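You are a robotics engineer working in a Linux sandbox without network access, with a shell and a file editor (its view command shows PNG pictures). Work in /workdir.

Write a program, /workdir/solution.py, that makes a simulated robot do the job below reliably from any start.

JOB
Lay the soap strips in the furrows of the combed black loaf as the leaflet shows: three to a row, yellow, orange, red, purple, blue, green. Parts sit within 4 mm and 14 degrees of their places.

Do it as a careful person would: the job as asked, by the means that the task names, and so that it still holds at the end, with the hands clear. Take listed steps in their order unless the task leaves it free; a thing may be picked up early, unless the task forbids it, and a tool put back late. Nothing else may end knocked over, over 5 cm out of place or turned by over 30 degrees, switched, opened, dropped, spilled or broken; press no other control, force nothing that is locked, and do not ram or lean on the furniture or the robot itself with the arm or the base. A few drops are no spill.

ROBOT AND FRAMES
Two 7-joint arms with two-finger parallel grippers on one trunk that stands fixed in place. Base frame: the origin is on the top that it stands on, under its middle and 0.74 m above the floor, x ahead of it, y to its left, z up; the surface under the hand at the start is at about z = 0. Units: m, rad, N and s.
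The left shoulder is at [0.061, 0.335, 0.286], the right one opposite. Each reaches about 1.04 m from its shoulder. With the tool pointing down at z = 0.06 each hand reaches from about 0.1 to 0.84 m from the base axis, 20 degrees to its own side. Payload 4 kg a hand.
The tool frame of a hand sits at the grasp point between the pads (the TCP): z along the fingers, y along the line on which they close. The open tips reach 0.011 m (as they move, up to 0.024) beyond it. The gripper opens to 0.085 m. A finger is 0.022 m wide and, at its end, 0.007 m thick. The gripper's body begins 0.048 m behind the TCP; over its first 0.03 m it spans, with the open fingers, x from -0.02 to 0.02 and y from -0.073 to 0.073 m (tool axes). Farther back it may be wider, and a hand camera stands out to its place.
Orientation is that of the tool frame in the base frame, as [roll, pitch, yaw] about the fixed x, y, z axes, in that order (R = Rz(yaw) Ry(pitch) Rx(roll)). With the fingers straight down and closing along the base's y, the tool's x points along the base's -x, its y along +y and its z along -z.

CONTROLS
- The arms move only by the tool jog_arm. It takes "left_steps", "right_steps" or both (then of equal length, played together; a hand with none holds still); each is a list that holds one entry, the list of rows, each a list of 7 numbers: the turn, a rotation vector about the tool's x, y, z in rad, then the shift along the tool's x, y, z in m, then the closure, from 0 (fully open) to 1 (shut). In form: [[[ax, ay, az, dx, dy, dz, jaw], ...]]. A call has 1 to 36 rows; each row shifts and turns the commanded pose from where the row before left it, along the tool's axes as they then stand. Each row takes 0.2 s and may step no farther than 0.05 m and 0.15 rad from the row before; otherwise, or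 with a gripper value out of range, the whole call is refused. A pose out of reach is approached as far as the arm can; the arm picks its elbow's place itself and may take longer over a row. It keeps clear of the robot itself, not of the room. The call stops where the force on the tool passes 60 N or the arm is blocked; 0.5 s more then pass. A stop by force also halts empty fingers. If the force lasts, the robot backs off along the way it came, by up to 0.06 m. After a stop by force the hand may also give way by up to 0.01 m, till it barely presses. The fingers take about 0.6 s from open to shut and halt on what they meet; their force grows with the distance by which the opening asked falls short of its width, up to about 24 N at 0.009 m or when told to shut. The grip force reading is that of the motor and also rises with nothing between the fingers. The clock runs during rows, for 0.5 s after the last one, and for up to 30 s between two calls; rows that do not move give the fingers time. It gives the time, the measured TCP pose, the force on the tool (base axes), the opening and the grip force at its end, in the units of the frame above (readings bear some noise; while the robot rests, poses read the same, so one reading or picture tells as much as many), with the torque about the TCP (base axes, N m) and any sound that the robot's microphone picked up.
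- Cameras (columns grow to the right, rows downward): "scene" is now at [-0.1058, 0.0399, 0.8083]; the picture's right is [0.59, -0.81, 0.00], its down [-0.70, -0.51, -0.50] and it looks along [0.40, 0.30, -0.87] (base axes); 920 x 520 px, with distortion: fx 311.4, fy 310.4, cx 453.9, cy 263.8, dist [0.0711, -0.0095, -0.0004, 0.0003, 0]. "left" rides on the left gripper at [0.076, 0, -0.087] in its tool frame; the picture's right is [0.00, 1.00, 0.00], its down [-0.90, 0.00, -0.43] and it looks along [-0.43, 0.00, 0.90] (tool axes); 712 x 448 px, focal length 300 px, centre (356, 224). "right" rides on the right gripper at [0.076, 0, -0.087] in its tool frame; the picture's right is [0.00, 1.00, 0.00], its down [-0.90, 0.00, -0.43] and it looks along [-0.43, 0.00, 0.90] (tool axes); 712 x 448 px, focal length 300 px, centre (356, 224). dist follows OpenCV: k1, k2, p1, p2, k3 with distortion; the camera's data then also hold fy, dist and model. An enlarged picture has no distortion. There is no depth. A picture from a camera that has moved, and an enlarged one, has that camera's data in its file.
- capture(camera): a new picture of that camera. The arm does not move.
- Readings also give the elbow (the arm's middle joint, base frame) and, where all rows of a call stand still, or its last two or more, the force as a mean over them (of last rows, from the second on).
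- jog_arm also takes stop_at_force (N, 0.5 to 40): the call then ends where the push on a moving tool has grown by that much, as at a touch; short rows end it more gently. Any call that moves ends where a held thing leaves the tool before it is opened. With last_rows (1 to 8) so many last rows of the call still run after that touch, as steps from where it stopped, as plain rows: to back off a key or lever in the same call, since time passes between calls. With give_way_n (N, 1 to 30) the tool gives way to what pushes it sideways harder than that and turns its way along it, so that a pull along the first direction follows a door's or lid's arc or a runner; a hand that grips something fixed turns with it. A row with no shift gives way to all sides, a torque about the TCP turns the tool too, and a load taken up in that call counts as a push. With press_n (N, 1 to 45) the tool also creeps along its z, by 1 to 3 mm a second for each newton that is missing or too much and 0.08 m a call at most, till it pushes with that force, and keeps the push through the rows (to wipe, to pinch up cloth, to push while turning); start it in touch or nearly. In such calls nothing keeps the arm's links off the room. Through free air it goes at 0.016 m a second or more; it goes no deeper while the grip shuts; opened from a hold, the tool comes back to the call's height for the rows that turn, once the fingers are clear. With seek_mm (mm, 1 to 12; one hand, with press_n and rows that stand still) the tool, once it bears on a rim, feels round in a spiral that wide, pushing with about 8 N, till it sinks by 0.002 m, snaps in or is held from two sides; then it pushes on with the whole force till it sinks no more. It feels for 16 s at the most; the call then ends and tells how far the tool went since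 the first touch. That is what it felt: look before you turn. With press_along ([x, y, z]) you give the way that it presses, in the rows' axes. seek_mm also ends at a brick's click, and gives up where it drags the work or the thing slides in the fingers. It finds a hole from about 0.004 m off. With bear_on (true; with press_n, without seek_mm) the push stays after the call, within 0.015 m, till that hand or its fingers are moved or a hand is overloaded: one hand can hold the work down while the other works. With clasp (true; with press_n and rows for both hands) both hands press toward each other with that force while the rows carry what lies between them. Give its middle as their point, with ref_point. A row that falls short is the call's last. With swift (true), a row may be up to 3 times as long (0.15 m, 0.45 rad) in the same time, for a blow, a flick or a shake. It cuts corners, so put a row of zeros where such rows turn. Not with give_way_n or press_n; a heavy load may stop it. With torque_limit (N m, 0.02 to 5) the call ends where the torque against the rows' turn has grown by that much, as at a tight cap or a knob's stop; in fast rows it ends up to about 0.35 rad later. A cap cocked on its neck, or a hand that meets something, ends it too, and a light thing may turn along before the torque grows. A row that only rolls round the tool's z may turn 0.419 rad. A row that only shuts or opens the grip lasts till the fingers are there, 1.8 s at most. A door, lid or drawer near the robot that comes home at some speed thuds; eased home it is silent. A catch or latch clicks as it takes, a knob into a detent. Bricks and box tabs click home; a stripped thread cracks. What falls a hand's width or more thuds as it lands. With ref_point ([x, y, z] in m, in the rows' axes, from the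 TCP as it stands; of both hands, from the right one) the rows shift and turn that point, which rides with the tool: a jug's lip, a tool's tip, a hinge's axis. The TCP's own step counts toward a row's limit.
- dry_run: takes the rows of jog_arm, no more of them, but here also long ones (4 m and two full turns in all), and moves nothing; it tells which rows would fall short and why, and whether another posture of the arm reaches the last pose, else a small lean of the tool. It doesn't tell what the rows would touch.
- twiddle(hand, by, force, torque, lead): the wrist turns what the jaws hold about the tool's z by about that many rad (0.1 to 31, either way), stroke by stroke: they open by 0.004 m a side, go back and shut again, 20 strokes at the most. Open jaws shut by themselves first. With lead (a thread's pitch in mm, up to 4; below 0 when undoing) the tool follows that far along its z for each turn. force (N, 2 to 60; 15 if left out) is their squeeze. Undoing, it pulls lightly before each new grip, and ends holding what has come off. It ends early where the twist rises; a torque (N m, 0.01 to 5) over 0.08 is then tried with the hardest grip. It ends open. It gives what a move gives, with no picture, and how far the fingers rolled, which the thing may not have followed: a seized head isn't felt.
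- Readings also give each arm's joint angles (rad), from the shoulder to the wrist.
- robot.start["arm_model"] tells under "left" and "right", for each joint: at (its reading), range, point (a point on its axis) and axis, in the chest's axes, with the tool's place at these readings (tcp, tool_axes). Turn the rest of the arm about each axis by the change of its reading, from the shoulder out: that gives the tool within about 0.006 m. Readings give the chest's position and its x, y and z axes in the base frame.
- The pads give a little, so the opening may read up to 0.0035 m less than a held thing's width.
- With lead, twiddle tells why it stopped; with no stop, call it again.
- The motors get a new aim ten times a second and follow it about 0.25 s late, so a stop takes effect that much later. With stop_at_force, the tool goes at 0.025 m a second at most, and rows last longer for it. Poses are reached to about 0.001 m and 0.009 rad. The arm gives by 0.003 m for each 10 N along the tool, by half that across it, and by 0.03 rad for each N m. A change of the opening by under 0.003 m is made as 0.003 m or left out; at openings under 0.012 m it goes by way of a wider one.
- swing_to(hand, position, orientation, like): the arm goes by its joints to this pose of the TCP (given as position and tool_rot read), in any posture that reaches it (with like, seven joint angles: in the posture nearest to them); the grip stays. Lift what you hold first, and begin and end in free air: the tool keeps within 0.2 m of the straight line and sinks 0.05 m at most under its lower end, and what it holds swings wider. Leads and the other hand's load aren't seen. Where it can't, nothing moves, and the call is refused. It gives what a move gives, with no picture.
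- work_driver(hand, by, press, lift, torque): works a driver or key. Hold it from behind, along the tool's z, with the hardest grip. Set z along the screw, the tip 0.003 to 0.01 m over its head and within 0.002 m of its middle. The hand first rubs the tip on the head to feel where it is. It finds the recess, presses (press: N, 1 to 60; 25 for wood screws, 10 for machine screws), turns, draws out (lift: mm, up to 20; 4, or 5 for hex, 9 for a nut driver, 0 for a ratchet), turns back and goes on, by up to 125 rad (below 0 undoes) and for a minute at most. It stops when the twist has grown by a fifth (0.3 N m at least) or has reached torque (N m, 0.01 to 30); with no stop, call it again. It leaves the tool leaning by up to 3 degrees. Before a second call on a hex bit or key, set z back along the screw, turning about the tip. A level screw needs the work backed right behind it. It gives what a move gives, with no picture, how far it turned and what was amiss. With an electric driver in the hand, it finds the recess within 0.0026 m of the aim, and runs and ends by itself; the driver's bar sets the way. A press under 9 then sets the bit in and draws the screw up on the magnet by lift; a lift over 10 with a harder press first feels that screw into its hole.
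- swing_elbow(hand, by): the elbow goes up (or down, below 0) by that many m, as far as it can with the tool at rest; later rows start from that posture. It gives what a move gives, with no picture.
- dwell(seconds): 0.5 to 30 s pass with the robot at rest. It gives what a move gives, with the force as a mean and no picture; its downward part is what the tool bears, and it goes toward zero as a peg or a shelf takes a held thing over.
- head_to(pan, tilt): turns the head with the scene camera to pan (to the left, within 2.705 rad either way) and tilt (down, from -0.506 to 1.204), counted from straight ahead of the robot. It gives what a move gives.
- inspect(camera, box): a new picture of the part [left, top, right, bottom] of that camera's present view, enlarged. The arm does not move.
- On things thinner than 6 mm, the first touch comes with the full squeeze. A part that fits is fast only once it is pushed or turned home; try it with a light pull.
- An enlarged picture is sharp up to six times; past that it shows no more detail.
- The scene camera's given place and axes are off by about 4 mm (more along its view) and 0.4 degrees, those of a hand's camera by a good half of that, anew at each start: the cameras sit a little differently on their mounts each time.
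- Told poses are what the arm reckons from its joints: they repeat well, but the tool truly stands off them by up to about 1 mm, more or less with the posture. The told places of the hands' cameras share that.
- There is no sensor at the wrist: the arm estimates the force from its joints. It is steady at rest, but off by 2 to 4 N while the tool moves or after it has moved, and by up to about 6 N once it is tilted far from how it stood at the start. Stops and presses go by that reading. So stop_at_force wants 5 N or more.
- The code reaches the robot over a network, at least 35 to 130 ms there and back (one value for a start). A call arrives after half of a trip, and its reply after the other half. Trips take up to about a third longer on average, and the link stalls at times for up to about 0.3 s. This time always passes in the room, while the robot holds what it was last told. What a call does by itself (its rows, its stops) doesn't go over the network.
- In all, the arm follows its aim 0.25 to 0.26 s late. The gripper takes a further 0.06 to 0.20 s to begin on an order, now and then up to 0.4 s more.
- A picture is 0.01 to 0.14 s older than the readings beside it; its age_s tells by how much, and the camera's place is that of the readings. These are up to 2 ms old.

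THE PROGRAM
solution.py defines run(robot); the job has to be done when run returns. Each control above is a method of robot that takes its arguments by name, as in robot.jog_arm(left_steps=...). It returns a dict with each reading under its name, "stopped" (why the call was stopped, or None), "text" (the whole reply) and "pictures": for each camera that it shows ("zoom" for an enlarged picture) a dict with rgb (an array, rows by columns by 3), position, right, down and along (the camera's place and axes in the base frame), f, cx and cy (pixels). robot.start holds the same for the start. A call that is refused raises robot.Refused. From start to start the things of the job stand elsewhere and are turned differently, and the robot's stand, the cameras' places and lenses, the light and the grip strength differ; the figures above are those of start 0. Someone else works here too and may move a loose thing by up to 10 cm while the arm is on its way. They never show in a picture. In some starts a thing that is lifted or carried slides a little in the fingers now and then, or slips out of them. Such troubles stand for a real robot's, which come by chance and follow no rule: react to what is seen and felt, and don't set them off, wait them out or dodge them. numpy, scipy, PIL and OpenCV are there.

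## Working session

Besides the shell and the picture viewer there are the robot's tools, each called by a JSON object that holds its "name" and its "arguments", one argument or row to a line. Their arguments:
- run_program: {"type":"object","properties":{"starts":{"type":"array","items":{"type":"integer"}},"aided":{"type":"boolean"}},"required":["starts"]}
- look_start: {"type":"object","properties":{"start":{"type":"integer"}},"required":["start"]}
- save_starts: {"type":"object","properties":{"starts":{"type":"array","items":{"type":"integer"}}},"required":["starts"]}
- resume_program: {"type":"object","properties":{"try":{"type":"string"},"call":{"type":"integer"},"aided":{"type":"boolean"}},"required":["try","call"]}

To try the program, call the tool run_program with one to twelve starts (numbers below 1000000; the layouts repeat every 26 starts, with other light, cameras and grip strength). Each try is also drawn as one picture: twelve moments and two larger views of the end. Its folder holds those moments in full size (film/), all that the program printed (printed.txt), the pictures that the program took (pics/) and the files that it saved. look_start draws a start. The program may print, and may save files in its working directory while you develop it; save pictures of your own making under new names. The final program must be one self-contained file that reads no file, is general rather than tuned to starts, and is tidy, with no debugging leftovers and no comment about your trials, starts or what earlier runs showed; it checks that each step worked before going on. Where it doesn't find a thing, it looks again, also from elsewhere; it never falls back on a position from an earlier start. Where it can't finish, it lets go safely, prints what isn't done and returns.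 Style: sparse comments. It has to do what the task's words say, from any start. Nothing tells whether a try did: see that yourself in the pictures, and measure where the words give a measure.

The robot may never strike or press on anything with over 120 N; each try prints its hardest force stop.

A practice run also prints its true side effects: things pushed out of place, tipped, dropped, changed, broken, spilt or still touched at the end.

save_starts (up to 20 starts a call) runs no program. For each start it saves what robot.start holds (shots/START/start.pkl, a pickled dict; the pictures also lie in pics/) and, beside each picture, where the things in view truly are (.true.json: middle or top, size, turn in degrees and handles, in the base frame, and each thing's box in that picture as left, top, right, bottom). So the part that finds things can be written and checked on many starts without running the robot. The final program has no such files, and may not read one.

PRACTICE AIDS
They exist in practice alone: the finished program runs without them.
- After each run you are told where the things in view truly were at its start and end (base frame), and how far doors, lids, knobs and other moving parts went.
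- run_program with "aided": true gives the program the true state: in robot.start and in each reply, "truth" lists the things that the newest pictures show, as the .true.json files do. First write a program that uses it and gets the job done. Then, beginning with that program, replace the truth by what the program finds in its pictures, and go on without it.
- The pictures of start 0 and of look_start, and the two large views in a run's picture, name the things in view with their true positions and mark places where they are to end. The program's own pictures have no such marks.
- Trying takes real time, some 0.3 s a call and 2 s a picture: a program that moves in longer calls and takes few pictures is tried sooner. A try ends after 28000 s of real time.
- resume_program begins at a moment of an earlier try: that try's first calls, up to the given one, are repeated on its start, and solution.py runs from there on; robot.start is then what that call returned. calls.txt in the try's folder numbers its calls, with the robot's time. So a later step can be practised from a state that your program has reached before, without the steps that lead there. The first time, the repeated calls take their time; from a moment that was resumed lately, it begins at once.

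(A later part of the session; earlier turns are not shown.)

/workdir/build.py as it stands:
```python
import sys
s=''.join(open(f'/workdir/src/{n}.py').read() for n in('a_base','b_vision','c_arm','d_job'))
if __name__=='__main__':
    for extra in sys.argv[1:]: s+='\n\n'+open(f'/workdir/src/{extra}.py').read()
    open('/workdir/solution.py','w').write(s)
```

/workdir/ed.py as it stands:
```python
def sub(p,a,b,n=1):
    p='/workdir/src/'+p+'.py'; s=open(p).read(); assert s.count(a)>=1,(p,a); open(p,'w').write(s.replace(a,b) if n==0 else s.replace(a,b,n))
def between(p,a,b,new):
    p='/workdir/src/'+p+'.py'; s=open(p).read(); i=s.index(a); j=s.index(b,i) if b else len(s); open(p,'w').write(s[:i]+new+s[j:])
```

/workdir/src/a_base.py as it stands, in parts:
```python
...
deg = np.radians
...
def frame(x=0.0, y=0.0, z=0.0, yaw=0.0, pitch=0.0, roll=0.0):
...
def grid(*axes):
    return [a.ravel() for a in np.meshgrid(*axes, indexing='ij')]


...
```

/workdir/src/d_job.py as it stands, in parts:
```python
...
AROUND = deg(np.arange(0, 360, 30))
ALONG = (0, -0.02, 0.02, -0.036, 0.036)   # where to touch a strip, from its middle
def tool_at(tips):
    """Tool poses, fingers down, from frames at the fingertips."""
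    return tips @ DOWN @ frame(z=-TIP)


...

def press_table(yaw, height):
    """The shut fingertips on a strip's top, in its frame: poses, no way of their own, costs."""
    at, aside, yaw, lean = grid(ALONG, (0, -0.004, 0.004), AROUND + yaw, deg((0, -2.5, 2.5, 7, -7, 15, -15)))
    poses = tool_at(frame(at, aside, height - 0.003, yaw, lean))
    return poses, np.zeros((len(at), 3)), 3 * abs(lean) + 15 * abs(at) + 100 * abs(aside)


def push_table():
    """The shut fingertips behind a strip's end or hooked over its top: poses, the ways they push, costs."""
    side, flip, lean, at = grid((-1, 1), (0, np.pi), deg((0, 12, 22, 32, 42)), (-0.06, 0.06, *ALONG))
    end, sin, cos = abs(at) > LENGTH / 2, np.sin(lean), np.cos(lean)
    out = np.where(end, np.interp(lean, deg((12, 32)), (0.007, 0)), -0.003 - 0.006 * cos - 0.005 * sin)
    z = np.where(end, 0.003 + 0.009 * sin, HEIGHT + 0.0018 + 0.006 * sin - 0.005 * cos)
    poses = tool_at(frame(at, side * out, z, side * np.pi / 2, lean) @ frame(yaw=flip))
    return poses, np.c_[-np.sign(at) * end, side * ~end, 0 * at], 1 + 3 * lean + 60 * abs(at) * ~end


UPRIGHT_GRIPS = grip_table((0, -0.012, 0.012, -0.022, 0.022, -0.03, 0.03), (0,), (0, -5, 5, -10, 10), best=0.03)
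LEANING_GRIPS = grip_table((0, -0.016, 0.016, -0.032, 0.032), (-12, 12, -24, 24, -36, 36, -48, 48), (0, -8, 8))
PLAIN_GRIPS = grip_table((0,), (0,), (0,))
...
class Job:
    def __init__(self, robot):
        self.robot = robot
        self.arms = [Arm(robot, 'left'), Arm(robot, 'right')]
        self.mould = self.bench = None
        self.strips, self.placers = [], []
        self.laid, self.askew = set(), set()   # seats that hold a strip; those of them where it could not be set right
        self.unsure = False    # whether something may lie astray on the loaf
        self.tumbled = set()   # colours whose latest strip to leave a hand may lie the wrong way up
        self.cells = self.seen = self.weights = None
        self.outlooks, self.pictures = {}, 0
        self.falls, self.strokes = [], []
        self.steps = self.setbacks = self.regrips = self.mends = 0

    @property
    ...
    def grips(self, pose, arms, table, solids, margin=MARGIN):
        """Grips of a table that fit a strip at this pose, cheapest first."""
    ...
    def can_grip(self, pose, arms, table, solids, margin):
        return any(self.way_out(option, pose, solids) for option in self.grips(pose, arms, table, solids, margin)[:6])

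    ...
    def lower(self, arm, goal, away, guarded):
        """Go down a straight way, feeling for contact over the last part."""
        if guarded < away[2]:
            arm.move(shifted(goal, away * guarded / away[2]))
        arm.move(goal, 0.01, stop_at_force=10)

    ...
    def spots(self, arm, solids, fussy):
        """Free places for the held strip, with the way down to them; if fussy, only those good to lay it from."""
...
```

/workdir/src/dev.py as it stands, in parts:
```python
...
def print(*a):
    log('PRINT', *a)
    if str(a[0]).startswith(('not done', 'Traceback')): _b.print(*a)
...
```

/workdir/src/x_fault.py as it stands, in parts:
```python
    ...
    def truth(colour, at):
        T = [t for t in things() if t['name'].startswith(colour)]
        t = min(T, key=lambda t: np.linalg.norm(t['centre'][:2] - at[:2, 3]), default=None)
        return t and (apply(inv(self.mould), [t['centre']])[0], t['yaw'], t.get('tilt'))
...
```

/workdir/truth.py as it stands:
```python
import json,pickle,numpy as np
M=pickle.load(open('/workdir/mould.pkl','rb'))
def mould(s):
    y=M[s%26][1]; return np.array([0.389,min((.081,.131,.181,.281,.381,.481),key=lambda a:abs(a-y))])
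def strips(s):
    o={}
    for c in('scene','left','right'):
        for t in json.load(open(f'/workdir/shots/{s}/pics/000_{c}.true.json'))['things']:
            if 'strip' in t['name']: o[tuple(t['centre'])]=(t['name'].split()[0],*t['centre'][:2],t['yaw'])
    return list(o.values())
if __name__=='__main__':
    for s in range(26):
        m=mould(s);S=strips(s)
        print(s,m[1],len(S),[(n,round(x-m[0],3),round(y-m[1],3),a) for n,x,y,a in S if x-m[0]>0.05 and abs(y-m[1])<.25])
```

```bash
cd /workdir && sed -n 520,1060p src/d_job.py
```

```text
        """Give the held strip a quarter turn toward upright, and put it down."""
        arm = option.arm
        taker = self.hand_over(arm, np.sign(option.posture.top @ (arm.pose @ arm.held)[:3, 1]))
        taker.load.tumbled = not (option.posture.on_side and 0.014 < option.width < 0.0151)
        self.set_down(taker)

    def hand_over(self, arm, side):
        """Pass the held strip to the other hand, which comes at it from this side (+1 or -1 along its y)."""
        taker, solids = self.other(arm), self.solids()
        turned = arm.held @ frame(z=WIDTH / 2, roll=-side * np.pi / 2) @ frame(z=-HEIGHT / 2)
        spots = self.cells[self.weights == 1][::3]
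        spots = spots[clearance(spots[:, None], 0, mould_solids(self.mould), 0.1) > 0.08]
        spot, z, yaw, lean = grid(np.arange(len(spots)), (0.1, 0.17, 0.24), AROUND, deg((30, 45, 60)))
        gives = frame(*spots[spot, :2].T, z, yaw, roll=side * lean) @ inv(arm.held)
        q, ok = arm.solve(gives)
        gives, q, z = gives[ok], q[ok], z[ok]
        gripped = inv(arm.held)[0, 3]
        grip = tool_at(frame(gripped - np.copysign(0.03, gripped), 0, 0.005, np.array([0, np.pi])))
        takes = ((gives @ turned)[:, None] @ grip).reshape(-1, 4, 4)
        back = frame(z=-0.09)
        q_take, ok = taker.solve(takes @ back)
        q, z = np.repeat(q, 2, 0), np.repeat(z, 2)
        strain = sum(np.maximum(0, np.abs(joints[:, 3:] - (1.4, 0, 1.1, 0)) - (0.8, 1.5, 0.6, 2.4)).sum(1)
                     for joints in (q, q_take))
        between = np.linalg.norm(arm.links(q)[:, None] - taker.links(q_take)[:, :, None], axis=-1).min((1, 2))
        ok &= between > 0.22
        order = np.flatnonzero(ok)[np.argsort((8 * strain + 8 * z - 10 * between + 0.3 * arm.effort(q))[ok])]
        tries = 0
        for i in order[:300]:
            give, take = gives[i // 2], takes[i]
            ways = [(a, np.stack([T, T @ back]), *a.solve(np.stack([T, T @ back]), seed))
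                    for a, T, seed in ((arm, give, q[i]), (taker, take, q_take[i]))]
            if not all(solved.all() and a.room(poses, solids, OPEN, q=joints).min() > 0.025
                       for a, poses, joints, solved in ways):
                continue
            tries += 1
            taker.opening = OPEN
            if tries > 6:
                break
            if (self.travel(arm, give, q[i], [line(give, give @ back)])
                    and self.go(taker, take @ back, q_take[i], [line(take @ back, take)])):
                take = arm.pose @ turned @ grip[i % 2]
                taker.move(take, 0.015)
                taker.settle(take)
                self.close_on(taker, arm.load, inv(taker.pose) @ arm.pose @ turned)
                self.release(arm, OPEN, arm.pose @ back)
                return taker
        raise Trouble('the hands cannot meet')

    def lay(self, option, slot):
        """Carry the held strip in from the bare side to its seat. Returns False if it has to be gripped anew."""
        arm = option.arm

        def way_in(mould, turn, out):
            goal = self.seat(slot, mould) @ turn @ dipped(arm.held)
            above = raised(goal, 0.017)
            return shifted(above, -(FURROWS[slot[0]] + out) * mould[:3, 0] + (0, 0, 0.004)), above, goal

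        ways, outs = (np.eye(4), FLIP) * 4, np.repeat((0.1, 0.08, 0.06, 0.04), 2)
        gates = np.stack([way_in(self.mould, turn, out)[0] for turn, out in zip(ways, outs)])
        q, ok = arm.solve(gates)
        for i in np.argsort(arm.effort(q) + 2 * (abs(q[:, 6]) > 2.6) - 40 * outs):
            gate, above, goal = way_in(self.mould, ways[i], outs[i])
            if ok[i] and self.travel(arm, gate, q[i], [line(gate, above), line(above, goal)]):
                break
        else:
            return False
        view = arm.view()
        mould = self.check_mould(arm, view)
        if self.wary and apart(self.seat(slot, mould), self.seat(slot))[0] > 0.0025:
            arm.calibrated = False
        if not (arm.calibrated and self.check_hold(arm, view, option.width)):
            return False
        _, above, goal = way_in(mould, ways[i], outs[i])
        self.unsure = True
        arm.follow([line(arm.pose, above), above[None], line(above, goal)], 0.025)
        view = arm.view()
        pushed = (self.seat(slot, self.check_mould(arm, view)) - self.seat(slot, mould))[:3, 3] @ mould[:3, 0]
        blocked = arm.pose[2, 3] > goal[2, 3] + 0.003 or abs(pushed) > 0.003
        if blocked or not self.check_hold(arm, view, option.width):
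            arm.follow([line(arm.pose, above), line(above, gate)], 0.02)
            self.unsure, self.setbacks = blocked, self.setbacks + blocked
            return False
        arm.settle(way_in(mould, ways[i], outs[i])[2], 0.0005)
        self.release(arm, LOOSE, overhead(self.seat(slot, mould) @ ways[i] @ FLIP))
        self.unsure = not self.seat_well(arm, slot, self.seat(slot, mould))
        if self.unsure:
            self.tumbled.add(colour_of(slot))
        return True

    def spots(self, arm, solids, fussy):
        """Free places for the held strip, with the way down to them; if fussy, only those good to lay it from."""
        cell, yaw = grid(np.flatnonzero(self.seen), AROUND)
        spots = frame(*self.cells[cell, :2].T, 0, yaw)
        free = clearance(apply(spots, SPINE), 0, solids, 0.04)
        unknown = np.linalg.norm(self.cells[:, None] - self.cells[~self.seen], axis=-1).min(1, initial=1)
        keep = (free > 0.022) & (unknown[cell] > 0.05) & ((self.weights[cell] > 0.5) | (not fussy))
        spots, free, grip = spots[keep], free[keep], inv(arm.held)
        q, ok = arm.solve(spots @ grip)
        spots, free, q = spots[ok], free[ok], q[ok]
        cost = 0.5 * arm.effort(q) + 3 * np.linalg.norm(spots[:, :2, 3] - self.mould[:2, 3], axis=1) - 60 * free
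        if fussy:
            cost += 99 * ~np.any([placer.solve(spots @ plain, slack=-0.15)[1]
                                  for placer in self.placers for plain in PLAIN_GRIPS[0]], 0)
        for i in np.argsort(cost)[:min(250, (cost < 50).sum())]:
            way = SimpleNamespace(arm=arm, grip=grip, q=q[i], goal=raised(spots[i] @ grip, 0.001))
            if (arm.room(spots[i, None] @ grip, solids, OPEN, q=q[i, None])[0] > 0.008
                    and (not fussy or self.grips(spots[i], self.placers, PLAIN_GRIPS, solids, 0.012))
                    and self.way_out(way, spots[i], solids)):
                yield way

    def set_down(self, arm, keep_clear=()):
        """Put the held strip on a free spot of the bench."""
        for fussy in (True, True, False, False):
            for way in itertools.islice(self.spots(arm, self.solids() + list(keep_clear), fussy), 6):
                if self.travel(arm, way.hover, way.q_hover, [line(way.hover, way.goal)]):
                    self.lower(arm, way.goal, way.away, 0.02)
                    self.release(arm, OPEN, way.hover)
                    self.observe(arm)
                    return
            if not self.look_further() and not fussy:
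                self.park(arm)
        raise Trouble('there is no free spot to put a strip down')

    def lanes(self, strip, hands, pushes, cost):
        """Straight moves that a strip could make, each with the hand poses that could bring it about, best first."""
        fixtures, others = self.fixtures(), [s for s in self.strips if s is not strip]
        room = hand_room(hands, fixtures)
        margin = np.clip(room - 0.001, 0.0015, MARGIN)
        cost = cost + 600 * np.maximum(0, 0.004 - hand_room(hands, [strip_solid(s.pose) for s in others]))
        along = deg(np.add.outer((90, -90), (0, -2, 2, -4.5, 4.5, -8, 8)).ravel())
        angles = np.r_[heading(self.bench) + np.r_[along, AROUND], heading(strip.pose) + np.array([0, np.pi])]
        steps = np.arange(0, 0.33, 0.02)
        for way in frame(yaw=angles)[:, :3, 0]:
            poses = shifted(np.tile(strip.pose, (len(steps), 1, 1)), steps[:, None] * way)
            spines, local = apply(poses, SPINE), way @ strip.pose[:3, :3]
            free = clearance(spines, WIDTH / 2, fixtures)
            rubs = free < min(0.004, free[0] - 0.0005)
            gaps = {s: clearance(spines, 0, [strip_solid(s.pose)]) - WIDTH / 2 for s in others}
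            # pressing fingers that lean toward a sideways move slide off the strip's top
            sliding = (hands[:, :3, 2] @ way < -0.05) & (abs(local[0]) < 0.98)
            risk = np.where(pushes.any(1), np.where(pushes[:, 0], 800, 50) * (1 - pushes @ local), 99 * sliding)
            alive, least = np.flatnonzero((risk < 8) & (room > margin)), room.copy()
            for k in range(1, len(steps)):
                if rubs[k] and abs(local[0]) > 0.8 or not len(alive):   # moved sideways, it turns past what it meets
                    break
                least[alive] = np.minimum(least[alive], hand_room(shifted(hands[alive], steps[k] * way), fixtures))
                alive = alive[least[alive] > margin[alive]]
                if len(alive) and not rubs[k]:
                    costs = (cost + risk)[alive] + np.interp(least[alive], (0, MARGIN, 0.012), (9, 3, 0))
                    blockers = [s for s in others if gaps[s][:k + 1].min() < min(0.012, gaps[s][0] - 0.001)]
                    yield SimpleNamespace(move=steps[k] * way, poses=poses[:k + 1], blockers=blockers, margin=margin,
                                          order=alive[np.argsort(costs)],
                                          cost=8 * steps[k] + 4 * len(blockers) + 6 * rubs[:k].any() + costs.min())

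    def drags(self, strip):
        """Strokes that bring a strip to where it can be gripped, the best first; then those that only make it freer."""
        fixtures, others = self.fixtures(), [s for s in self.strips if s is not strip]
        presses = press_table(heading(self.bench) - heading(strip.pose), WIDTH if strip.tumbled else HEIGHT)
        hands, pushes, cost = map(np.concatenate, zip(presses, push_table()))
        hands = strip.pose @ hands
        tried = [hand for pose, hand in self.strokes if apart(pose, strip.pose)[0] < 0.015]
        if self.heaped(strip) or strip.tumbled or tried:
            cost = cost + 5 * ~pushes.any(1)
        for hand in tried:
            cost = cost + 4 * (np.linalg.norm((hands - hand)[:, :3, 3], axis=1) < 0.015)
        lanes = sorted(self.lanes(strip, hands, pushes, cost), key=lambda lane: lane.cost) if len(tried) < 6 else []

        def freedom(move):
            return (hand_room(shifted(hands[::2], move), fixtures) > MARGIN).sum()

        def useful():
            for lane in lanes:
                solids = fixtures + [strip_solid(s.pose) for s in others if s not in lane.blockers]
                if self.can_grip(lane.poses[-1], self.arms, END_GRIPS, solids, 0.009):
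                    yield lane
            now = freedom(0)
            gains = [(freedom(lane.move) - now, lane) for lane in lanes[:60]]
            yield from (lane for gain, lane in sorted(gains, key=lambda pair: pair[1].cost - pair[0]) if gain > 1)

        for lane, arm in ((lane, arm) for lane in useful() for arm in sorted(self.arms, key=self.reluctance)):
            stops = [shifted(hands[lane.order] @ frame(z=-back), t * lane.move)
                     for t, back in ((0, 0.13), (0, 0), (1, 0), (1, 0.13))]
            q, ok = arm.solve(stops[0])
            for stop in stops[1:]:
                ok &= arm.solve(stop, q)[1]
            for k in np.flatnonzero(ok)[:2]:
                i, legs = lane.order[k], [line(a[k], b[k]) for a, b in zip(stops, stops[1:])]
                if hand_room(np.concatenate(legs[::2])[::3], fixtures).min() > lane.margin[i]:
                    under = [s for s in others
                             if pushes[i, 0] and hand_room(hands[i, None], [strip_solid(s.pose)])[0] < 0.002]
                    yield SimpleNamespace(arm=arm, q=q[k], legs=legs, move=lane.move, poses=lane.poses,
                                          blockers=lane.blockers + under, force=9 if pushes[i, 0] else 35)

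    def drag(self, strip):
        """Move a strip out of a spot that is too tight for the fingers."""
        for plan in itertools.islice(self.drags(strip), 40):
            arm = plan.arm
            if plan.blockers:
                if not any(self.options(plan.blockers[0])):
                    continue
                option = self.pick(plan.blockers[0], lay=False)
                return option and self.set_down(option.arm, [strip_solid(pose) for pose in plan.poses])
            if not strip.checked:
                return self.look_at(strip, arm)
            arm.opening = 0.0
            if self.travel(arm, plan.legs[0][0], plan.q, plan.legs):
                break
        else:
            return self.rake(strip)
        planned = strip.pose
        self.observe(arm)
        if strip in self.strips and apart(planned, strip.pose)[0] < 0.003:
            strip.checked = strip.whole = False
            self.strokes.append((planned, plan.legs[0][-1]))
            self.tumbled |= {strip.colour} if strip.tumbled else set()
            self.stroke(arm, plan.legs[0][-1], plan.move, 0.13, plan.force)
            strip.pose = plan.poses[-1]
            self.observe(arm)

    def stroke(self, arm, touch, move, back, force=35):
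        """Set the shut fingertips against a strip, take it along slowly and draw them back."""
        away = -touch[:3, 2]
        self.lower(arm, shifted(touch, 0.007 * away), (back - 0.007) * away, 0.7 * back * away[2])
        arm.follow([line(arm.pose, touch), line(touch, shifted(touch, move))], 0.003, stop_at_force=force)
        arm.move(shifted(touch, move + back * away), 0.02)

    def rakes(self, strip, arm, held):
        """Ways to hook a strip from behind with a held one: in, back and out again."""
        solids = self.solids(without=strip)
        reach, steep = grid(np.arange(0.017, -0.035, -0.003), deg((47, 51, 55, 59)))
        lying = strip.pose if strip.pose[:3, 1] @ self.bench[:3, 0] > 0 else strip.pose @ FLIP
        low = lying @ frame(0, reach, 0.003, np.pi / 2, steep) @ frame(-LENGTH / 2) @ inv(held)
        high = raised(low[steep == steep.max()], 0.047)
        room, gate = arm.room(low, solids, WIDTH, held), high[np.argmax(arm.room(high, solids, WIDTH, held))]
        first = np.argmax(room - (reach < reach[0]))
        for last in np.flatnonzero((room > 0.005) & (reach < 0) & ((inv(self.bench) @ lying)[0, 3] > 0.1))[::-1]:
            stops = np.stack([raised(gate, 0.07), gate, low[first], low[last], gate, raised(gate, 0.07)])
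            legs = [line(a, b) for a, b in zip(stops, stops[1:])]
            q, ok = arm.solve(stops)
            if ok.all() and arm.room(np.concatenate(legs), solids, WIDTH, held).min() > 0.004:
                yield legs, q[0]

    def rake(self, strip):
        """Draw a strip out from under the leaflet's ledge, with another strip for a longer finger."""
        held = next(held for held in RAKE_GRIPS[1] if held[0, 0] > 0 and held[0, 3] > 0)
        which = dict(tables=[RAKE_GRIPS], arms=[arm for arm in self.arms if any(self.rakes(strip, arm, held))])
        helpers = {s: next((o.cost for o in self.options(s, **which)), np.inf)
                   for s in self.strips if s is not strip and which['arms']}
        if min(helpers.values(), default=np.inf) == np.inf:
            strip.failures += 1
            self.setbacks += strip.failures > 3
            self.look_at(strip, self.placers[0])
            raise Trouble(f'a {strip.colour} strip lies out of reach')
        if strip.scale > FINE or not strip.whole and not strip.failures:
            return self.look_at(strip, which['arms'][0])
        option = self.pick(min(helpers, key=helpers.get), lay=False, **which)
        if not option:
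            return
        arm = option.arm
        for legs, q in itertools.islice(self.rakes(strip, arm, arm.held), 4):
            if self.travel(arm, legs[0][0], q, legs):
                arm.follow(legs, 0.005, stop_at_force=10)
                strip.checked = strip.whole = False
                break
        strip.failures += 1
        self.set_down(arm)
        self.look_at(strip, arm)

    # -- the strips on the loaf

    def hover_over(self, pose):
        """Bring a hand over a strip on the loaf, ready to look at it, press on it or grip it."""
        hovers = np.stack([overhead(pose), overhead(pose @ FLIP)])
        for arm in sorted(self.placers, key=self.reluctance):
            q, ok = arm.solve(hovers)
            for i in np.argsort(arm.effort(q)):
                arm.opening = NARROW
                if ok[i] and self.travel(arm, hovers[i], q[i], [line(hovers[i], hovers[i] @ frame(0.028, 0, 0.09))]):
                    return arm
        raise Trouble('a strip on the loaf is out of reach')

    def shove(self, arm, pose, move):
        arm.grip(0.0)
        tips = frame(*pose[:2, 3], pose[2, 3] + HEIGHT - 0.003, heading(arm.pose @ DOWN))
        self.stroke(arm, tool_at(tips), move, 0.085)
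        arm.opening = NARROW
        arm.move(arm.pose @ frame(-0.028))

    def seat_well(self, arm, slot, seat, fallen=False):
        """With a hand over it: see that a strip lies upright in its seat, and draw it along the furrow if need be."""
        seat, colour = facing(seat, arm.pose), colour_of(slot)
        self.laid.discard(slot)
        for nudges in range(3):
            view = arm.view()
            self.check_mould(arm, view)
            if not covers(view, colour, seat):
                return False
            ends = strip_ends(view, colour, seat)
            off = ends.mean() if abs(ends[0] - ends[1]) < 0.003 else min(ends[np.isfinite(ends)], key=abs, default=0)
            lying = seat @ frame(off)
            lies = posture(arm.close_up(view, apply(lying, SHAPE)), colour, lying)
            if lies.rolled or fallen and not lies.upright or abs(lies.aside) > 0.0028:
                return False
            if abs(off) < 0.0028 or nudges == 2:
                self.laid.add(slot)
                return True
            self.shove(arm, lying, -off * seat[:3, 0])

    def overlook(self):
        """Two pictures of the whole loaf, taken well apart."""
        points = apply(self.mould, rectangle((0.06, 0.15), 0.114))
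        outlooks = [self.outlook(arm, points, 0.05, (0.32, 0.38)) for arm in self.placers if arm.calibrated] or \
                   [self.outlook(self.placers[0], points, 0.05, (0.32, 0.38))]
        views = []
        for _ in range(2):
            spread = [np.all([abs(((o.poses @ CAMERA)[:, :3, 3] - v.eye) @ self.mould[:3, 0]) > 0.09 for v in views], 0)
                      for o in outlooks]
            views.append(self.look_from_best(outlooks, [
                o.shown.all(1) * far / (o.arm.effort(o.q) + 15 * o.span + 3 * self.switch_cost(o.arm))
                for o, far in zip(outlooks, spread)]))
            if views[-1] is None:
                raise Trouble('the loaf cannot be looked over')
        mould = fit_rim(views, self.mould)[0]
        if np.abs(rectangle(RIM_INNER, 0) - apply(inv(mould) @ self.mould, rectangle(RIM_INNER, 0))).max() > 0.002:
            self.mould = mould
        return views

    def astray(self, views, colour):
        own = [slot for slot in SLOTS if colour_of(slot) == colour]
        pose = find_astray(views, colour, self.mould, [self.seat(slot) for slot in own if slot in self.laid])
        free = [self.seat(slot) for slot in own if slot not in self.laid]
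        if pose is None:
            pose = next((seat for seat in free if all(covers(view, colour, seat) for view in views)), None)
        return pose

    def tidy_loaf(self):
        """Check the strips that were laid, and deal with any that lies astray on the loaf."""
        for attempt in itertools.count():
            views = self.overlook()
            self.laid = {slot for slot in self.laid if any(covers(v, colour_of(slot), self.seat(slot)) for v in views)}
            self.askew &= self.laid
            strays = ((colour, self.astray(views, colour)) for colour in COLOURS if self.missing(colour) > 0)
            colour, pose = next((stray for stray in strays if stray[1] is not None), (None, None))
            if colour is None or attempt > 4 or self.mends > 24:
                break
            self.mends += 1
            self.attempt(self.mend, views, colour, pose, attempt)
        if colour and (slot := self.own_seat(colour, pose)):
            self.laid.add(slot)
            self.askew.add(slot)
        self.unsure = False

    def furrow_of(self, pose, above):
        """The furrow in which a strip lies, at most so far above its floor."""
        u, _, z = (inv(self.mould) @ pose)[:3, 3]
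        level = z < FLOOR_Z + above and apart(pose, self.seat((0, 0)))[1] < 0.06
        return next((row for row, middle in enumerate(FURROWS) if level and abs(u - middle) < 0.005), None)

    def own_seat(self, colour, pose):
        """The nearest free seat of a strip that lies in the furrow of its colour."""
        row = self.furrow_of(pose, 0.006)
        free = [slot for slot in SLOTS if slot[0] == row and colour_of(slot) == colour and slot not in self.laid]
        return min(free, key=lambda slot: apart(self.seat(slot), pose)[0], default=None)

    def mend(self, views, colour, pose, attempt):
        """Seat a stray strip if it lies in its own furrow and can be made to lie well; else take it off."""
        arm = self.hover_over(pose)
        closer = self.astray(views + [arm.view()], colour)
        pose = pose if closer is None else closer
        u, v, _ = (inv(self.mould) @ pose)[:3, 3]
        if self.furrow_of(pose, 0.003) is not None:
            pose = self.mould @ frame(u, v, FLOOR_Z, np.pi / 2)
        slot = self.own_seat(colour, pose)
        if slot and abs(SEATS[slot[1]] - v) > 0.01 and attempt < 2:
            return self.shove(arm, pose, (SEATS[slot[1]] - v) * self.mould[:3, 1])
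        if slot and self.seat_well(arm, slot, self.seat(slot), fallen=True):
            return
        if not self.retrieve(arm, colour, pose, deg((14, 22, 7)[attempt % 3])):
            across = self.mould[:3, 0] * (-1) ** attempt   # a stroke over its top rights a strip that only leans
            self.shove(arm, raised(shifted(pose, -0.007 * across), 0.0015), 0.009 * across)

    def retrieve(self, arm, colour, pose, lean):
        """Take a strip off the loaf to the bench; whether the fingers had room for that."""
        pose = facing(pose, arm.pose @ DOWN)
        offsets = np.array((0, -0.015, 0.015, -0.03, 0.03))
        fingers = [apply(pose, [[(x - 0.01, y, 0.009), (x + 0.01, y, 0.009)] for x in offsets])
                   for y in (0.013, -0.013)]
        neighbours = [strip_solid(self.seat(slot)) for slot in self.laid]
        crowded = np.any([clearance(finger, 0, neighbours) < 0.003 for finger in fingers], 0)
        left, right = (1 * (clearance(finger, 0, rim_solids(self.mould)) < 0.003) for finger in fingers)
        i = np.argmin(3 * crowded + left + right + abs(offsets))
        lean *= left[i] - right[i]   # away from the rim
        middle = frame(*apply(pose, [(offsets[i], 0, HEIGHT / 2)])[0], heading(pose), roll=lean)
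        goal = tool_at(middle @ frame(z=GRIP_Z - HEIGHT / 2))
        hover, near = goal @ frame(z=-0.085), goal @ frame(z=-0.014)
        (q,), (ok,) = arm.solve(hover[None], arm.q)
        if crowded[i] or not (ok and self.travel(arm, hover, q, [line(hover, goal)])):
            return False
        arm.move(near, stop_at_force=10)
        arm.settle(near)
        with suppress(Trouble):
            arm.move(goal, 0.002, stop_at_force=7)
        with suppress(Trouble):
            self.close_on(arm, Strip(colour, True, pose), inv(arm.pose) @ middle @ frame(-offsets[i], 0, -HEIGHT / 2))
        arm.move(hover, 0.015)
        if arm.held is not None:
            self.set_down(arm)
        return True

    # -- the whole job

    def recover(self):
        """After trouble: draw the hands back, put down what they hold, and find what has fallen."""
        reply = self.robot.dwell(seconds=0.5)
        busy = [arm for arm in self.arms if not arm.parked or arm.held is not None]
        for arm in busy:
            arm.read(reply)
            if arm.held is not None and (arm.width < 0.006 or arm.pose[2, 3] < 0.06):
                self.tumbled.add(arm.load.colour)
                self.falls.append((arm.load.colour, arm.pose))
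                arm.held = None
        for arm in sorted(busy, key=lambda arm: arm.held is not None):
            if arm.held is None and 0.005 < arm.width < NARROW:
                arm.grip(NARROW + 0.003)
            if arm.pose[2, 3] < 0.17 or len(busy) > 1:
                with suppress(Trouble):
                    arm.move(shifted(arm.pose, -0.08 * arm.pose[:3, 2]), 0.015)
        if self.cells is None:
            return
        for arm in busy:
            if arm.held is not None:
                self.set_down(arm)
        if busy and not busy[0].parked:
            self.observe(busy[0])

    def find_fallen(self):
        for colour, where in self.falls:
            if self.missing(colour) > 0:
                self.doubt(where, 0.25)
            self.unsure |= clearance(where[None, None, :3, 3] * (1, 1, 0), 0, mould_solids(self.mould), 0.1)[0] < 0.06
        fallen, self.falls = [colour for colour, _ in self.falls], []
        for _ in range(3):
            if self.unsure:
                self.attempt(self.tidy_loaf)
        self.survey(lambda: all(self.missing(colour) <= 0 for colour in fallen))

    def attempt(self, step, *args):
        """Do a step; if it fails, get back to a safe state. Returns whether it ran through."""
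        try:
            step(*args)
            return True
        except Exception as trouble:
            print(trouble)
        for _ in range(4):
            try:
                self.recover()
                break
            except Exception as trouble:
                print(trouble)
        return False

    def search(self, colour):
        def enough():
            return any(s.colour == colour for s in self.strips)
        if not self.survey(enough):
            self.tidy_loaf()
        if not enough() and self.missing(colour) > 0:
            self.seen[:], self.outlooks = False, {}
        return self.survey(enough) if self.missing(colour) > 0 else enough()

    def advance(self, slot):
        """One step toward filling a slot."""
        self.find_fallen()
        for strip in [s for s in self.strips if s.failures > 6]:
            self.forget(strip)
        if slot in self.laid:
            return
        if not self.search(colour_of(slot)):
            self.setbacks += 1
            return
        strip = min((s for s in self.strips if s.colour == colour_of(slot)),
                    key=lambda s: next((o.cost for o in self.options(s)), 20 + 2 * s.failures))
        best = next(self.options(strip), None)
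        if best and best.direct and not best.arm.calibrated:
            self.calibrate(best.arm)
        option = self.pick(strip)
        if option and strip.tumbled and option.posture:
            self.turn_over(option)
        elif option and not (option.direct and option.arm.calibrated and self.lay(option, slot)):
            self.regrips += option.level and not strip.tumbled
            self.set_down(option.arm)

    def fill(self, slot):
        self.setbacks = self.regrips = 0
        for _ in range(30):
            if slot in self.laid or self.setbacks > 1 or self.steps > 250:
                break
            self.steps += 1
            self.attempt(self.advance, slot)

    def free_stuck(self):
        for _ in range(12):
            stuck = [s for s in self.strips if s.failures < 4 and not any(self.options(s))]
            if not stuck:
                break
            self.attempt(self.drag, min(stuck, key=lambda s: s.failures))

    def work(self):
        if not any(self.attempt(self.find_mould) for _ in range(3)):
            return
        self.attempt(self.survey, lambda: all(self.missing(colour) <= 0 for colour in COLOURS))
        for _ in range(2):
            self.free_stuck()
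            for slot in SLOTS:
                self.fill(slot)
            self.attempt(self.tidy_loaf)
            if len(self.laid) == len(SLOTS):
                break


def run(robot):
    job = Job(robot)
    job.work()
    for arm in job.arms:
        if arm.held is not None:
            job.attempt(job.set_down, arm)
        if not arm.parked:
            job.attempt(job.park, arm)
    for slot in sorted(set(SLOTS) - job.laid | job.askew):
        fault = 'lies askew in' if slot in job.askew else 'is not in'
        print(f'not done: {colour_of(slot)} strip {slot[1] + 1} {fault} its furrow')
```

```bash
cd /workdir && cp -r src src_bak_037 && python - <<'EOF'
from ed import *
between('d_job','def press_table','UPRIGHT_GRIPS =','''def press_table(yaw, height):
    """The shut fingertips on a strip's top, in its frame: poses, no way of their own, costs."""
    at, aside, yaw, lean = grid(ALONG, (0, -0.004, 0.004), AROUND + yaw, deg((0, -2.5, 2.5, 7, -7, 15, -15)))
    poses = tool_at(frame(at, aside, height - 0.003, yaw, lean))
    return poses, 0 * at, 3 * abs(lean) + 30 * abs(at) + 300 * abs(aside)


def push_table():
    """The shut fingertips behind a strip's end, across it or in line: poses, their way along it, costs."""
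    end, yaw, flip, lean = grid((-1, 1), deg((0, 90, 180, 270)), (0, np.pi), deg((0, 12, 22, 32, 42)))
    in_line, over = abs(np.cos(yaw)) > 0.5, end * np.cos(yaw) < -0.5
    x, y = end * (0.06 + 0.0015 * in_line + 0.011 * lean * over), np.interp(lean, deg((12, 32)), (0.007, 0))
    poses = tool_at(frame(x, y * np.sin(yaw), 0.003 + 0.009 * np.sin(lean), yaw, lean) @ frame(yaw=flip))
    keep = ~in_line | (lean < deg(25))
    return poses[keep], -end[keep], (1 + 3 * lean + 0.5 * in_line)[keep]


''')
sub('d_job',"risk = np.where(pushes.any(1), np.where(pushes[:, 0], 800, 50) * (1 - pushes @ local), 99 * sliding)","risk = np.where(pushes, 800 * (1 - pushes * local[0]), 99 * sliding)")
sub('d_job',"cost = cost + 5 * ~pushes.any(1)","cost = cost + 5 * (pushes == 0)")
sub('d_job',"if pushes[i, 0] and hand_room","if pushes[i] and hand_room")
sub('d_job',"force=9 if pushes[i, 0] else 35","force=9 if pushes[i] else 35")
sub('d_job',"(not fussy or self.grips(spots[i], self.placers, PLAIN_GRIPS, solids, 0.012))","(not fussy or self.can_grip(spots[i], self.placers, PLAIN_GRIPS, solids, 0.012))")
sub('d_job',"""        if fussy:
            cost += 99""","""        for used in self.rests:
            cost += 2 * (np.linalg.norm(spots[:, :2, 3] - used[:2, 3], axis=1) < 0.07)
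        if fussy:
            cost += 99""")
sub('d_job',"""                    self.lower(arm, way.goal, way.away, 0.02)
                    self.release""","""                    self.rests.append(way.goal)
                    self.lower(arm, way.goal, way.away, 0.02)
                    self.release""")
sub('d_job',"        self.falls, self.strokes = [], []\n","        self.falls, self.strokes = [], []\n        self.rests = []        # where strips were put down on the way to the present seat\n")
sub('d_job',"        self.setbacks = self.regrips = 0\n        for _ in range(30)","        self.setbacks, self.regrips, self.rests = 0, 0, []\n        for _ in range(30)")
EOF
grep -n "pushes" src/*.py; cat t2.py; cat src/dev.py src/x_heap.py src/x_slip.py; nproc
```

```text
src/d_job.py:648:    def lanes(self, strip, hands, pushes, cost):
src/d_job.py:665:            risk = np.where(pushes, 800 * (1 - pushes * local[0]), 99 * sliding)
src/d_job.py:683:        hands, pushes, cost = map(np.concatenate, zip(presses, push_table()))
src/d_job.py:687:            cost = cost + 5 * (pushes == 0)
src/d_job.py:690:        lanes = sorted(self.lanes(strip, hands, pushes, cost), key=lambda lane: lane.cost) if len(tried) < 6 else []
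src/d_job.py:714:                             if pushes[i] and hand_room(hands[i, None], [strip_solid(s.pose)])[0] < 0.002]
src/d_job.py:716:                                          blockers=lane.blockers + under, force=9 if pushes[i] else 35)
# coverage: random lone strips near fixtures, multi-step with ideal strokes
from tp import *
rng=np.random.default_rng(int(sys.argv[1])); s=int(sys.argv[1])
job=setup(s); job.strips=[]; job.laid={(0,0)}
held = next(held for held in RAKE_GRIPS[1] if held[0, 0] > 0 and held[0, 3] > 0)
F=job.fixtures(); n=0; res={}; T=[]
fixed=[(.024,.18,171),(0,.165,0),(0,-.17,5),(.01,.172,-8),(.03,-.175,10)]
while n<int(sys.argv[2]):
    u,v,a=rng.uniform(-.13,.15),rng.uniform(-.26,.26),rng.choice([rng.uniform(0,180),rng.normal(90,8),rng.normal(0,8)])
    show=bool(fixed) and len(sys.argv)>3
    if show: u,v,a=fixed.pop(0)
    P=job.mould@frame(u,v,0,deg(a))
    if clearance(apply(P,SPINE)[None],WIDTH/2,F)[0]<-.0005: continue
    t=Strip('green',False,P); job.strips=[t]
    if any(job.options(t)): continue
    n+=1; K=[]; job.strokes=[]
    for _ in range(5):
        if any(job.options(t)): break
        t0=time.process_time(); p=next(job.drags(t),None); T.append(time.process_time()-t0)
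        if not p: K.append('rake' if any(any(job.rakes(t,a,held)) for a in job.arms) else 'NONE'); break
        K.append(('push' if p.force<10 else 'hook' if abs((inv(t.pose)@p.legs[0][-1]@frame(z=TIP))[1,3])>.006 else 'drag')+(str(np.round(p.move[:2],2)) if show else ''))
        job.strokes.append((t.pose,p.legs[0][-1])); t.pose=p.poses[-1]
    k=' '.join(K); res[k]=res.get(k,0)+1
    if 'NONE' in k or len(K)>3 or show: print(s,k,round(u,3),round(v,3),round(a),'->',np.round((inv(job.mould)@t.pose)[:2,3],3),flush=True)
print(s,res,'cpu',np.mean(T).round(1),np.max(T).round(1))
import time as _time, traceback as _tb
np.set_printoptions(precision=4, suppress=True, linewidth=200)
CAP = 1700
class Proxy:
    def __init__(s, r):
        s.r, s.start, s.Refused, s.n, s.clock, s.truth = r, r.start, r.Refused, 0, 0, r.start.get('truth')
        s.counts = {}
    def __getattr__(s, name):
        def call(**k):
            s.n += 1; s.counts[name] = s.counts.get(name, 0) + 1
            if s.clock > CAP or s.n > 2 * CAP: raise KeyboardInterrupt
            rep = getattr(s.r, name)(**k)
            s.clock = rep.get('clock', s.clock)
            if rep.get('truth'): s.truth = rep['truth']
            if name == 'dry_run' and 'fall short' in rep['text']: log('   dry:', rep['text'][:230].replace('\n', ' '))
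            if name != 'dry_run' and 'out of reach' in rep['text']: log('   REACH', [l[:260] for l in rep['text'].split('\n') if 'out of reach' in l], [a.q for a in JOB.arms])
            if rep.get('stopped'): log('   STOP', rep['stopped'])
            for l in rep['text'].split('\n'):
                if 'sound' in l.lower() or 'heard' in l.lower(): log('   SOUND', l[:200])
            return rep
        return call
PX = None
import pickle as _pk, builtins as _b
LOG = open('log.txt', 'w'); VIEWS = []; JOB = None
def log(*a): _b.print(f'[{PX.n:4d} {PX.clock:6.1f}]', *a, file=LOG, flush=True)
def print(*a):
    log('PRINT', *a)
    if str(a[0]).startswith(('not done', 'Traceback')): _b.print(*a)
_init = Job.__init__
def init(self, robot):
    global JOB
    JOB = self; _init(self, robot)
Job.__init__ = init
_view = Arm.view
def view(self, box=None):
    v = _view(self, box)
    VIEWS.append(dict(n=PX.n, side=self.side, pose=self.pose, mount=self.mount, width=self.width, cast=self.cast, mould=JOB.mould, bench=JOB.bench,
                      laid=set(JOB.laid), held=self.held, truth=things(), box=box, strips=[(s.colour, s.pose) for s in JOB.strips]))
    return v
Arm.view = view
_ends = strip_ends
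def strip_ends(view, colour, pose):
    r = _ends(view, colour, pose); log('    ends', np.round(np.array(r) * 1000, 1)); return r
def near(colour, pose, d=.03):
    T = [t for t in things() if t['name'].startswith(colour) and np.linalg.norm(t['centre'][:2] - pose[:2, 3]) < d]
    if not T: return ''
    t = min(T, key=lambda t: np.linalg.norm(t['centre'][:2] - pose[:2, 3]))
    return f"true {np.round((t['centre'][:2] - pose[:2,3])*1000,1)} z {t['centre'][2]} yaw {t['yaw']} tilt {t.get('tilt')}"
_posture = posture
def posture(view, colour, pose):
    r = _posture(view, colour, pose); log('  POSTURE', 'ROLLED' if r.rolled else '', r.upright, r.on_side, round(r.aside * 1000, 1), near(colour, pose)); VIEWS[-1].update(kind='posture', colour=colour, strip=pose); return r
_astray = find_astray
def find_astray(views, colour, mould, seats):
    r = _astray(views, colour, mould, seats)
    log('  ASTRAY', colour, None if r is None else ((inv(mould) @ r)[:3, 3], np.degrees(heading(r)).round(), near(colour, r))); return r
def desc(x):
    if isinstance(x, Strip): return x.colour if x.pose is None else f'{x.colour}({x.pose[0,3]:.3f},{x.pose[1,3]:.3f},{np.degrees(heading(x.pose)):.0f})'
    if isinstance(x, Arm): return x.side
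    if isinstance(x, SimpleNamespace):
        if hasattr(x, 'grip'): return f'<{x.arm.side} direct={getattr(x,"direct",None)} gap={getattr(x,"gap",0)*1000:.0f} w={getattr(x,"width",0):.4f} at={x.grip[0,3]:.3f} p={np.degrees(np.arcsin(x.grip[0,2])):.0f} r={np.degrees(np.arcsin(x.grip[1,2])):.0f}>'
        return '<..>'
    if isinstance(x, float): return f'{x:.4f}'
    if isinstance(x, (tuple, bool, str, int, type(None))): return str(x)
    return type(x).__name__
def traced(cls, name, after=None):
    f = getattr(cls, name)
    def g(self, *a, **k):
        log(name, *map(desc, a))
        try: r = f(self, *a, **k)
        except Trouble as t:
            log(' ', name, 'TROUBLE', t); raise
        if after: after(self, r, *a)
        return r
    setattr(cls, name, g)
def things():
    t = PX.truth or []
    return [x for x in (t['things'] if isinstance(t, dict) else t) if 'strip' in x['name']]
def _cal(job, r, arm): log('  mould', job.mould[:2, 3], np.degrees(heading(job.mould)).round(2), 'mount', arm.mount, 'cast', arm.cast, 'views', len(r))
def _sur(job, r, *a): log('  known', len(job.strips), 'seen', job.seen.mean().round(2), r, *map(desc, job.strips))
def _pick(job, r, *a): log('  ->', desc(r), '' if r is None else f'held {r.arm.held[:2,3]} q {r.arm.q}')
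for n in ('drag', 'set_down', 'recover', 'look_at', 'park', 'refind_mould', 'swing', 'turn_over', 'tidy_loaf', 'shove', 'retrieve', 'forget', 'rake', 'mend'): traced(Job, n)
traced(Job, 'calibrate', _cal); traced(Job, 'pick', _pick)
traced(Job, 'lay', lambda job, r, *a: None if r else log('  -> REFUSED'))
_survey = Job.survey
def survey(self, enough):
    if enough(): return True
    log('survey'); r = _survey(self, enough); _sur(self, r); return r
Job.survey = survey
_sw = Job.seat_well
def seat_well(self, arm, slot, seat, **k):
    r = _sw(self, arm, slot, seat, **k); log('  judge', slot, r, near(colour_of(slot), seat, .04)); return r
Job.seat_well = seat_well
_attempt = Job.attempt
def attempt(self, step, *args):
    def guarded(*a):
        try: return step(*a)
        except Trouble: raise
        except Exception: log('BUG', _tb.format_exc()[-700:]); raise
    return _attempt(self, guarded, *args)
Job.attempt = attempt
_run = run
def run(robot):
    global PX
    PX = Proxy(robot)
    try: _run(PX)
    except KeyboardInterrupt: print('not done: CAP')
    except Exception: log(_tb.format_exc()); print('Traceback', _tb.format_exc()[-300:])
    log('END', PX.counts, 'cpu', round(_time.process_time()))
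    _pk.dump(VIEWS, open('views.pkl', 'wb'))
CAP = 1900
SLOTS = SLOTS[:9]
_free = Job.free_stuck
DONE = []
def free_stuck(self):
    if not DONE:
        DONE.append(1)
        rng = np.random.default_rng(int(abs(JOB.robot.start['pictures']['scene']['f']) * 1000))
        used = []
        for top, under, kind in (('yellow', 'yellow', 'cross'), ('red', 'orange', 'cross'), ('orange', 'orange', rng.choice(['side', 'end'])), ('red', 'red', 'cross')):
            def build():
                free = lambda c: sorted([s for s in self.strips if s.colour == c and all(apart(s.pose, u)[0] > .07 for u in used) and any(self.options(s, tables=[UPRIGHT_GRIPS]))], key=lambda s: -clearance(s.pose[None, None, :3, 3], 0, self.fixtures(), 1)[0])
                base = free(under)[0]
                mover = [s for s in free(top) if s is not base][0]
                option = None
                for _ in range(3):
                    option = option or (mover in self.strips and self.pick(mover, lay=False))
                if not option: return
                arm = option.arm
                for _ in range(40):
                    if kind == 'cross': place = base.pose @ frame(rng.uniform(-.035, .035), 0, .018, rng.uniform(.4, 2.7)) @ frame(rng.uniform(-.03, .03))
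                    elif kind == 'side': place = base.pose @ frame(rng.uniform(-.03, .03), rng.choice([-1, 1]) * .0145, .014, rng.uniform(-.03, .03))
                    else: place = base.pose @ frame(rng.choice([-1, 1]) * .049, 0, .014, rng.uniform(0, 6.3)) @ frame(.055)
                    for turn in (np.eye(4), FLIP):
                        goal = place @ turn @ inv(arm.held); hover = raised(goal, .08)
                        (q,), (ok,) = arm.solve(hover[None])
                        if ok and arm.room(goal[None], self.fixtures(), OPEN, arm.held)[0] > .01 and arm.room(goal[None], self.solids(), LOOSE)[0] > .001 and self.travel(arm, hover, q, [line(hover, goal)]):
                            arm.move(goal); arm.load.tumbled = True
                            self.release(arm, LOOSE, hover); used.append(base.pose); used.append(place)
                            self.observe(arm); log('HEAP', top, under, kind, place[:2, 3], [(t['centre'], t['yaw'], t.get('tilt')) for t in things() if np.linalg.norm(t['centre'][:2] - place[:2, 3]) < .07])
                            return
                self.set_down(arm)
            self.attempt(build)
        self.steps = 0
    _free(self)
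Job.free_stuck = free_stuck
CAP = 1900
RNG = None
_jog = Arm.jog
def jog(self, rows, **options):
    global RNG
    if RNG is None: RNG = np.random.default_rng(int(abs(JOB.robot.start['pictures']['scene']['f']) * 1000))
    other = JOB.other(self)
    if self.held is not None and other.held is None and len(rows) > 6 and not options and PX.clock < 1100 and RNG.random() < 0.008 * len(rows):
        k = int(RNG.integers(2, len(rows)))
        rows = [r[:6] + [r[6] if i < k - 2 else 0.7] for i, r in enumerate(rows[:k + 1])]
        held, self.held = self.held, None
        try:
            _jog(self, rows); _jog(self, [[0.0] * 6 + [1.0]])
        finally: self.held = held
        log('INJECT', self.load.colour, (inv(JOB.mould) @ self.pose)[:3, 3])
        raise Trouble('injected slip')
    return _jog(self, rows, **options)
Arm.jog = jog
2
```

```bash
cd /workdir && python build.py && head -20 tp.py && (time timeout 550 python t2.py 1 40 2>&1 | tail -5) & cd /workdir && sleep 2 && (timeout 550 python t2.py 4 40 2>&1 | tail -8); wait
```

```text
# offline planner check on true layouts
import pickle,time,truth,build,sys
exec(build.s)
def setup(s):
    S=pickle.load(open(f'shots/{s}/start.pkl','rb')); job=Job(SimpleNamespace(start=S))
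    job.mould=job.bench=frame(*truth.mould(s))
    corners=np.stack([job.seat(slot) for slot in itertools.product((0,5),(0,2))])
    for arm in job.arms:
        ok=[arm.solve(tool_at(raised(corners@turn,z)))[1] for turn in(np.eye(4),FLIP) for z in(.01,.1)]
        if np.all(np.reshape(ok,(2,2,4)).all(1).any(0)): job.placers.append(arm)
    job.arms[0].calibrated=True
    for c,x,y,a in truth.strips(s):
        t=Strip(c, False, frame(x,y,0,deg(a))); job.strips.append(t)
    return job
if __name__=='__main__':
  for s in map(int,sys.argv[1:]):
    job=setup(s); t0=time.time(); out=[]
    for t in job.strips:
        o=next(job.options(t),None); rel=np.round((inv(job.mould)@t.pose)[:2,3],3)
        if o is None:
1 {'drag': 28, 'drag drag': 5, 'rake': 6, 'push': 1} cpu 2.6 6.5
4 NONE 0.148 -0.179 2 -> [ 0.148 -0.179]
4 NONE -0.017 0.166 -1 -> [-0.017  0.166]
4 {'drag': 25, 'push': 3, 'drag drag': 6, 'rake': 4, 'NONE': 2} cpu 2.7 6.4
real	2m13.812s
user	2m12.004s
sys	0m0.737s
```

```bash
cd /workdir && mkdir -p /tmp/old && sed 's#/workdir/src/#/workdir/src_bak_037/#' build.py > /tmp/old/build.py && cp t2.py tp.py truth.py /tmp/old/ && (timeout 550 python /tmp/old/t2.py 4 40 2>&1 | tail -8) & cd /workdir; (timeout 550 python t2.py 7 40 2>&1 | tail -8); wait; python -c "
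import truth
print([ (s,truth.mould(s)[:2]) for s in range(8)])"
```

```text
4 NONE 0.148 -0.179 2 -> [ 0.148 -0.179]
4 NONE -0.017 0.166 -1 -> [-0.017  0.166]
4 {'drag': 25, 'push': 2, 'drag drag': 6, 'rake': 4, 'NONE': 2, 'hook': 1} cpu 2.7 6.8
7 NONE -0.075 -0.024 85 -> [-0.075 -0.024]
7 NONE -0.012 0.171 -3 -> [-0.012  0.171]
7 {'push': 3, 'drag': 31, 'drag drag': 3, 'rake': 1, 'NONE': 2} cpu 3.0 17.4
[(0, array([0.389, 0.481])), (1, array([0.389, 0.081])), (2, array([0.389, 0.081])), (3, array([0.389, 0.281])), (4, array([0.389, 0.281])), (5, array([0.389, 0.281])), (6, array([0.389, 0.081])), (7, array([0.389, 0.481]))]
```

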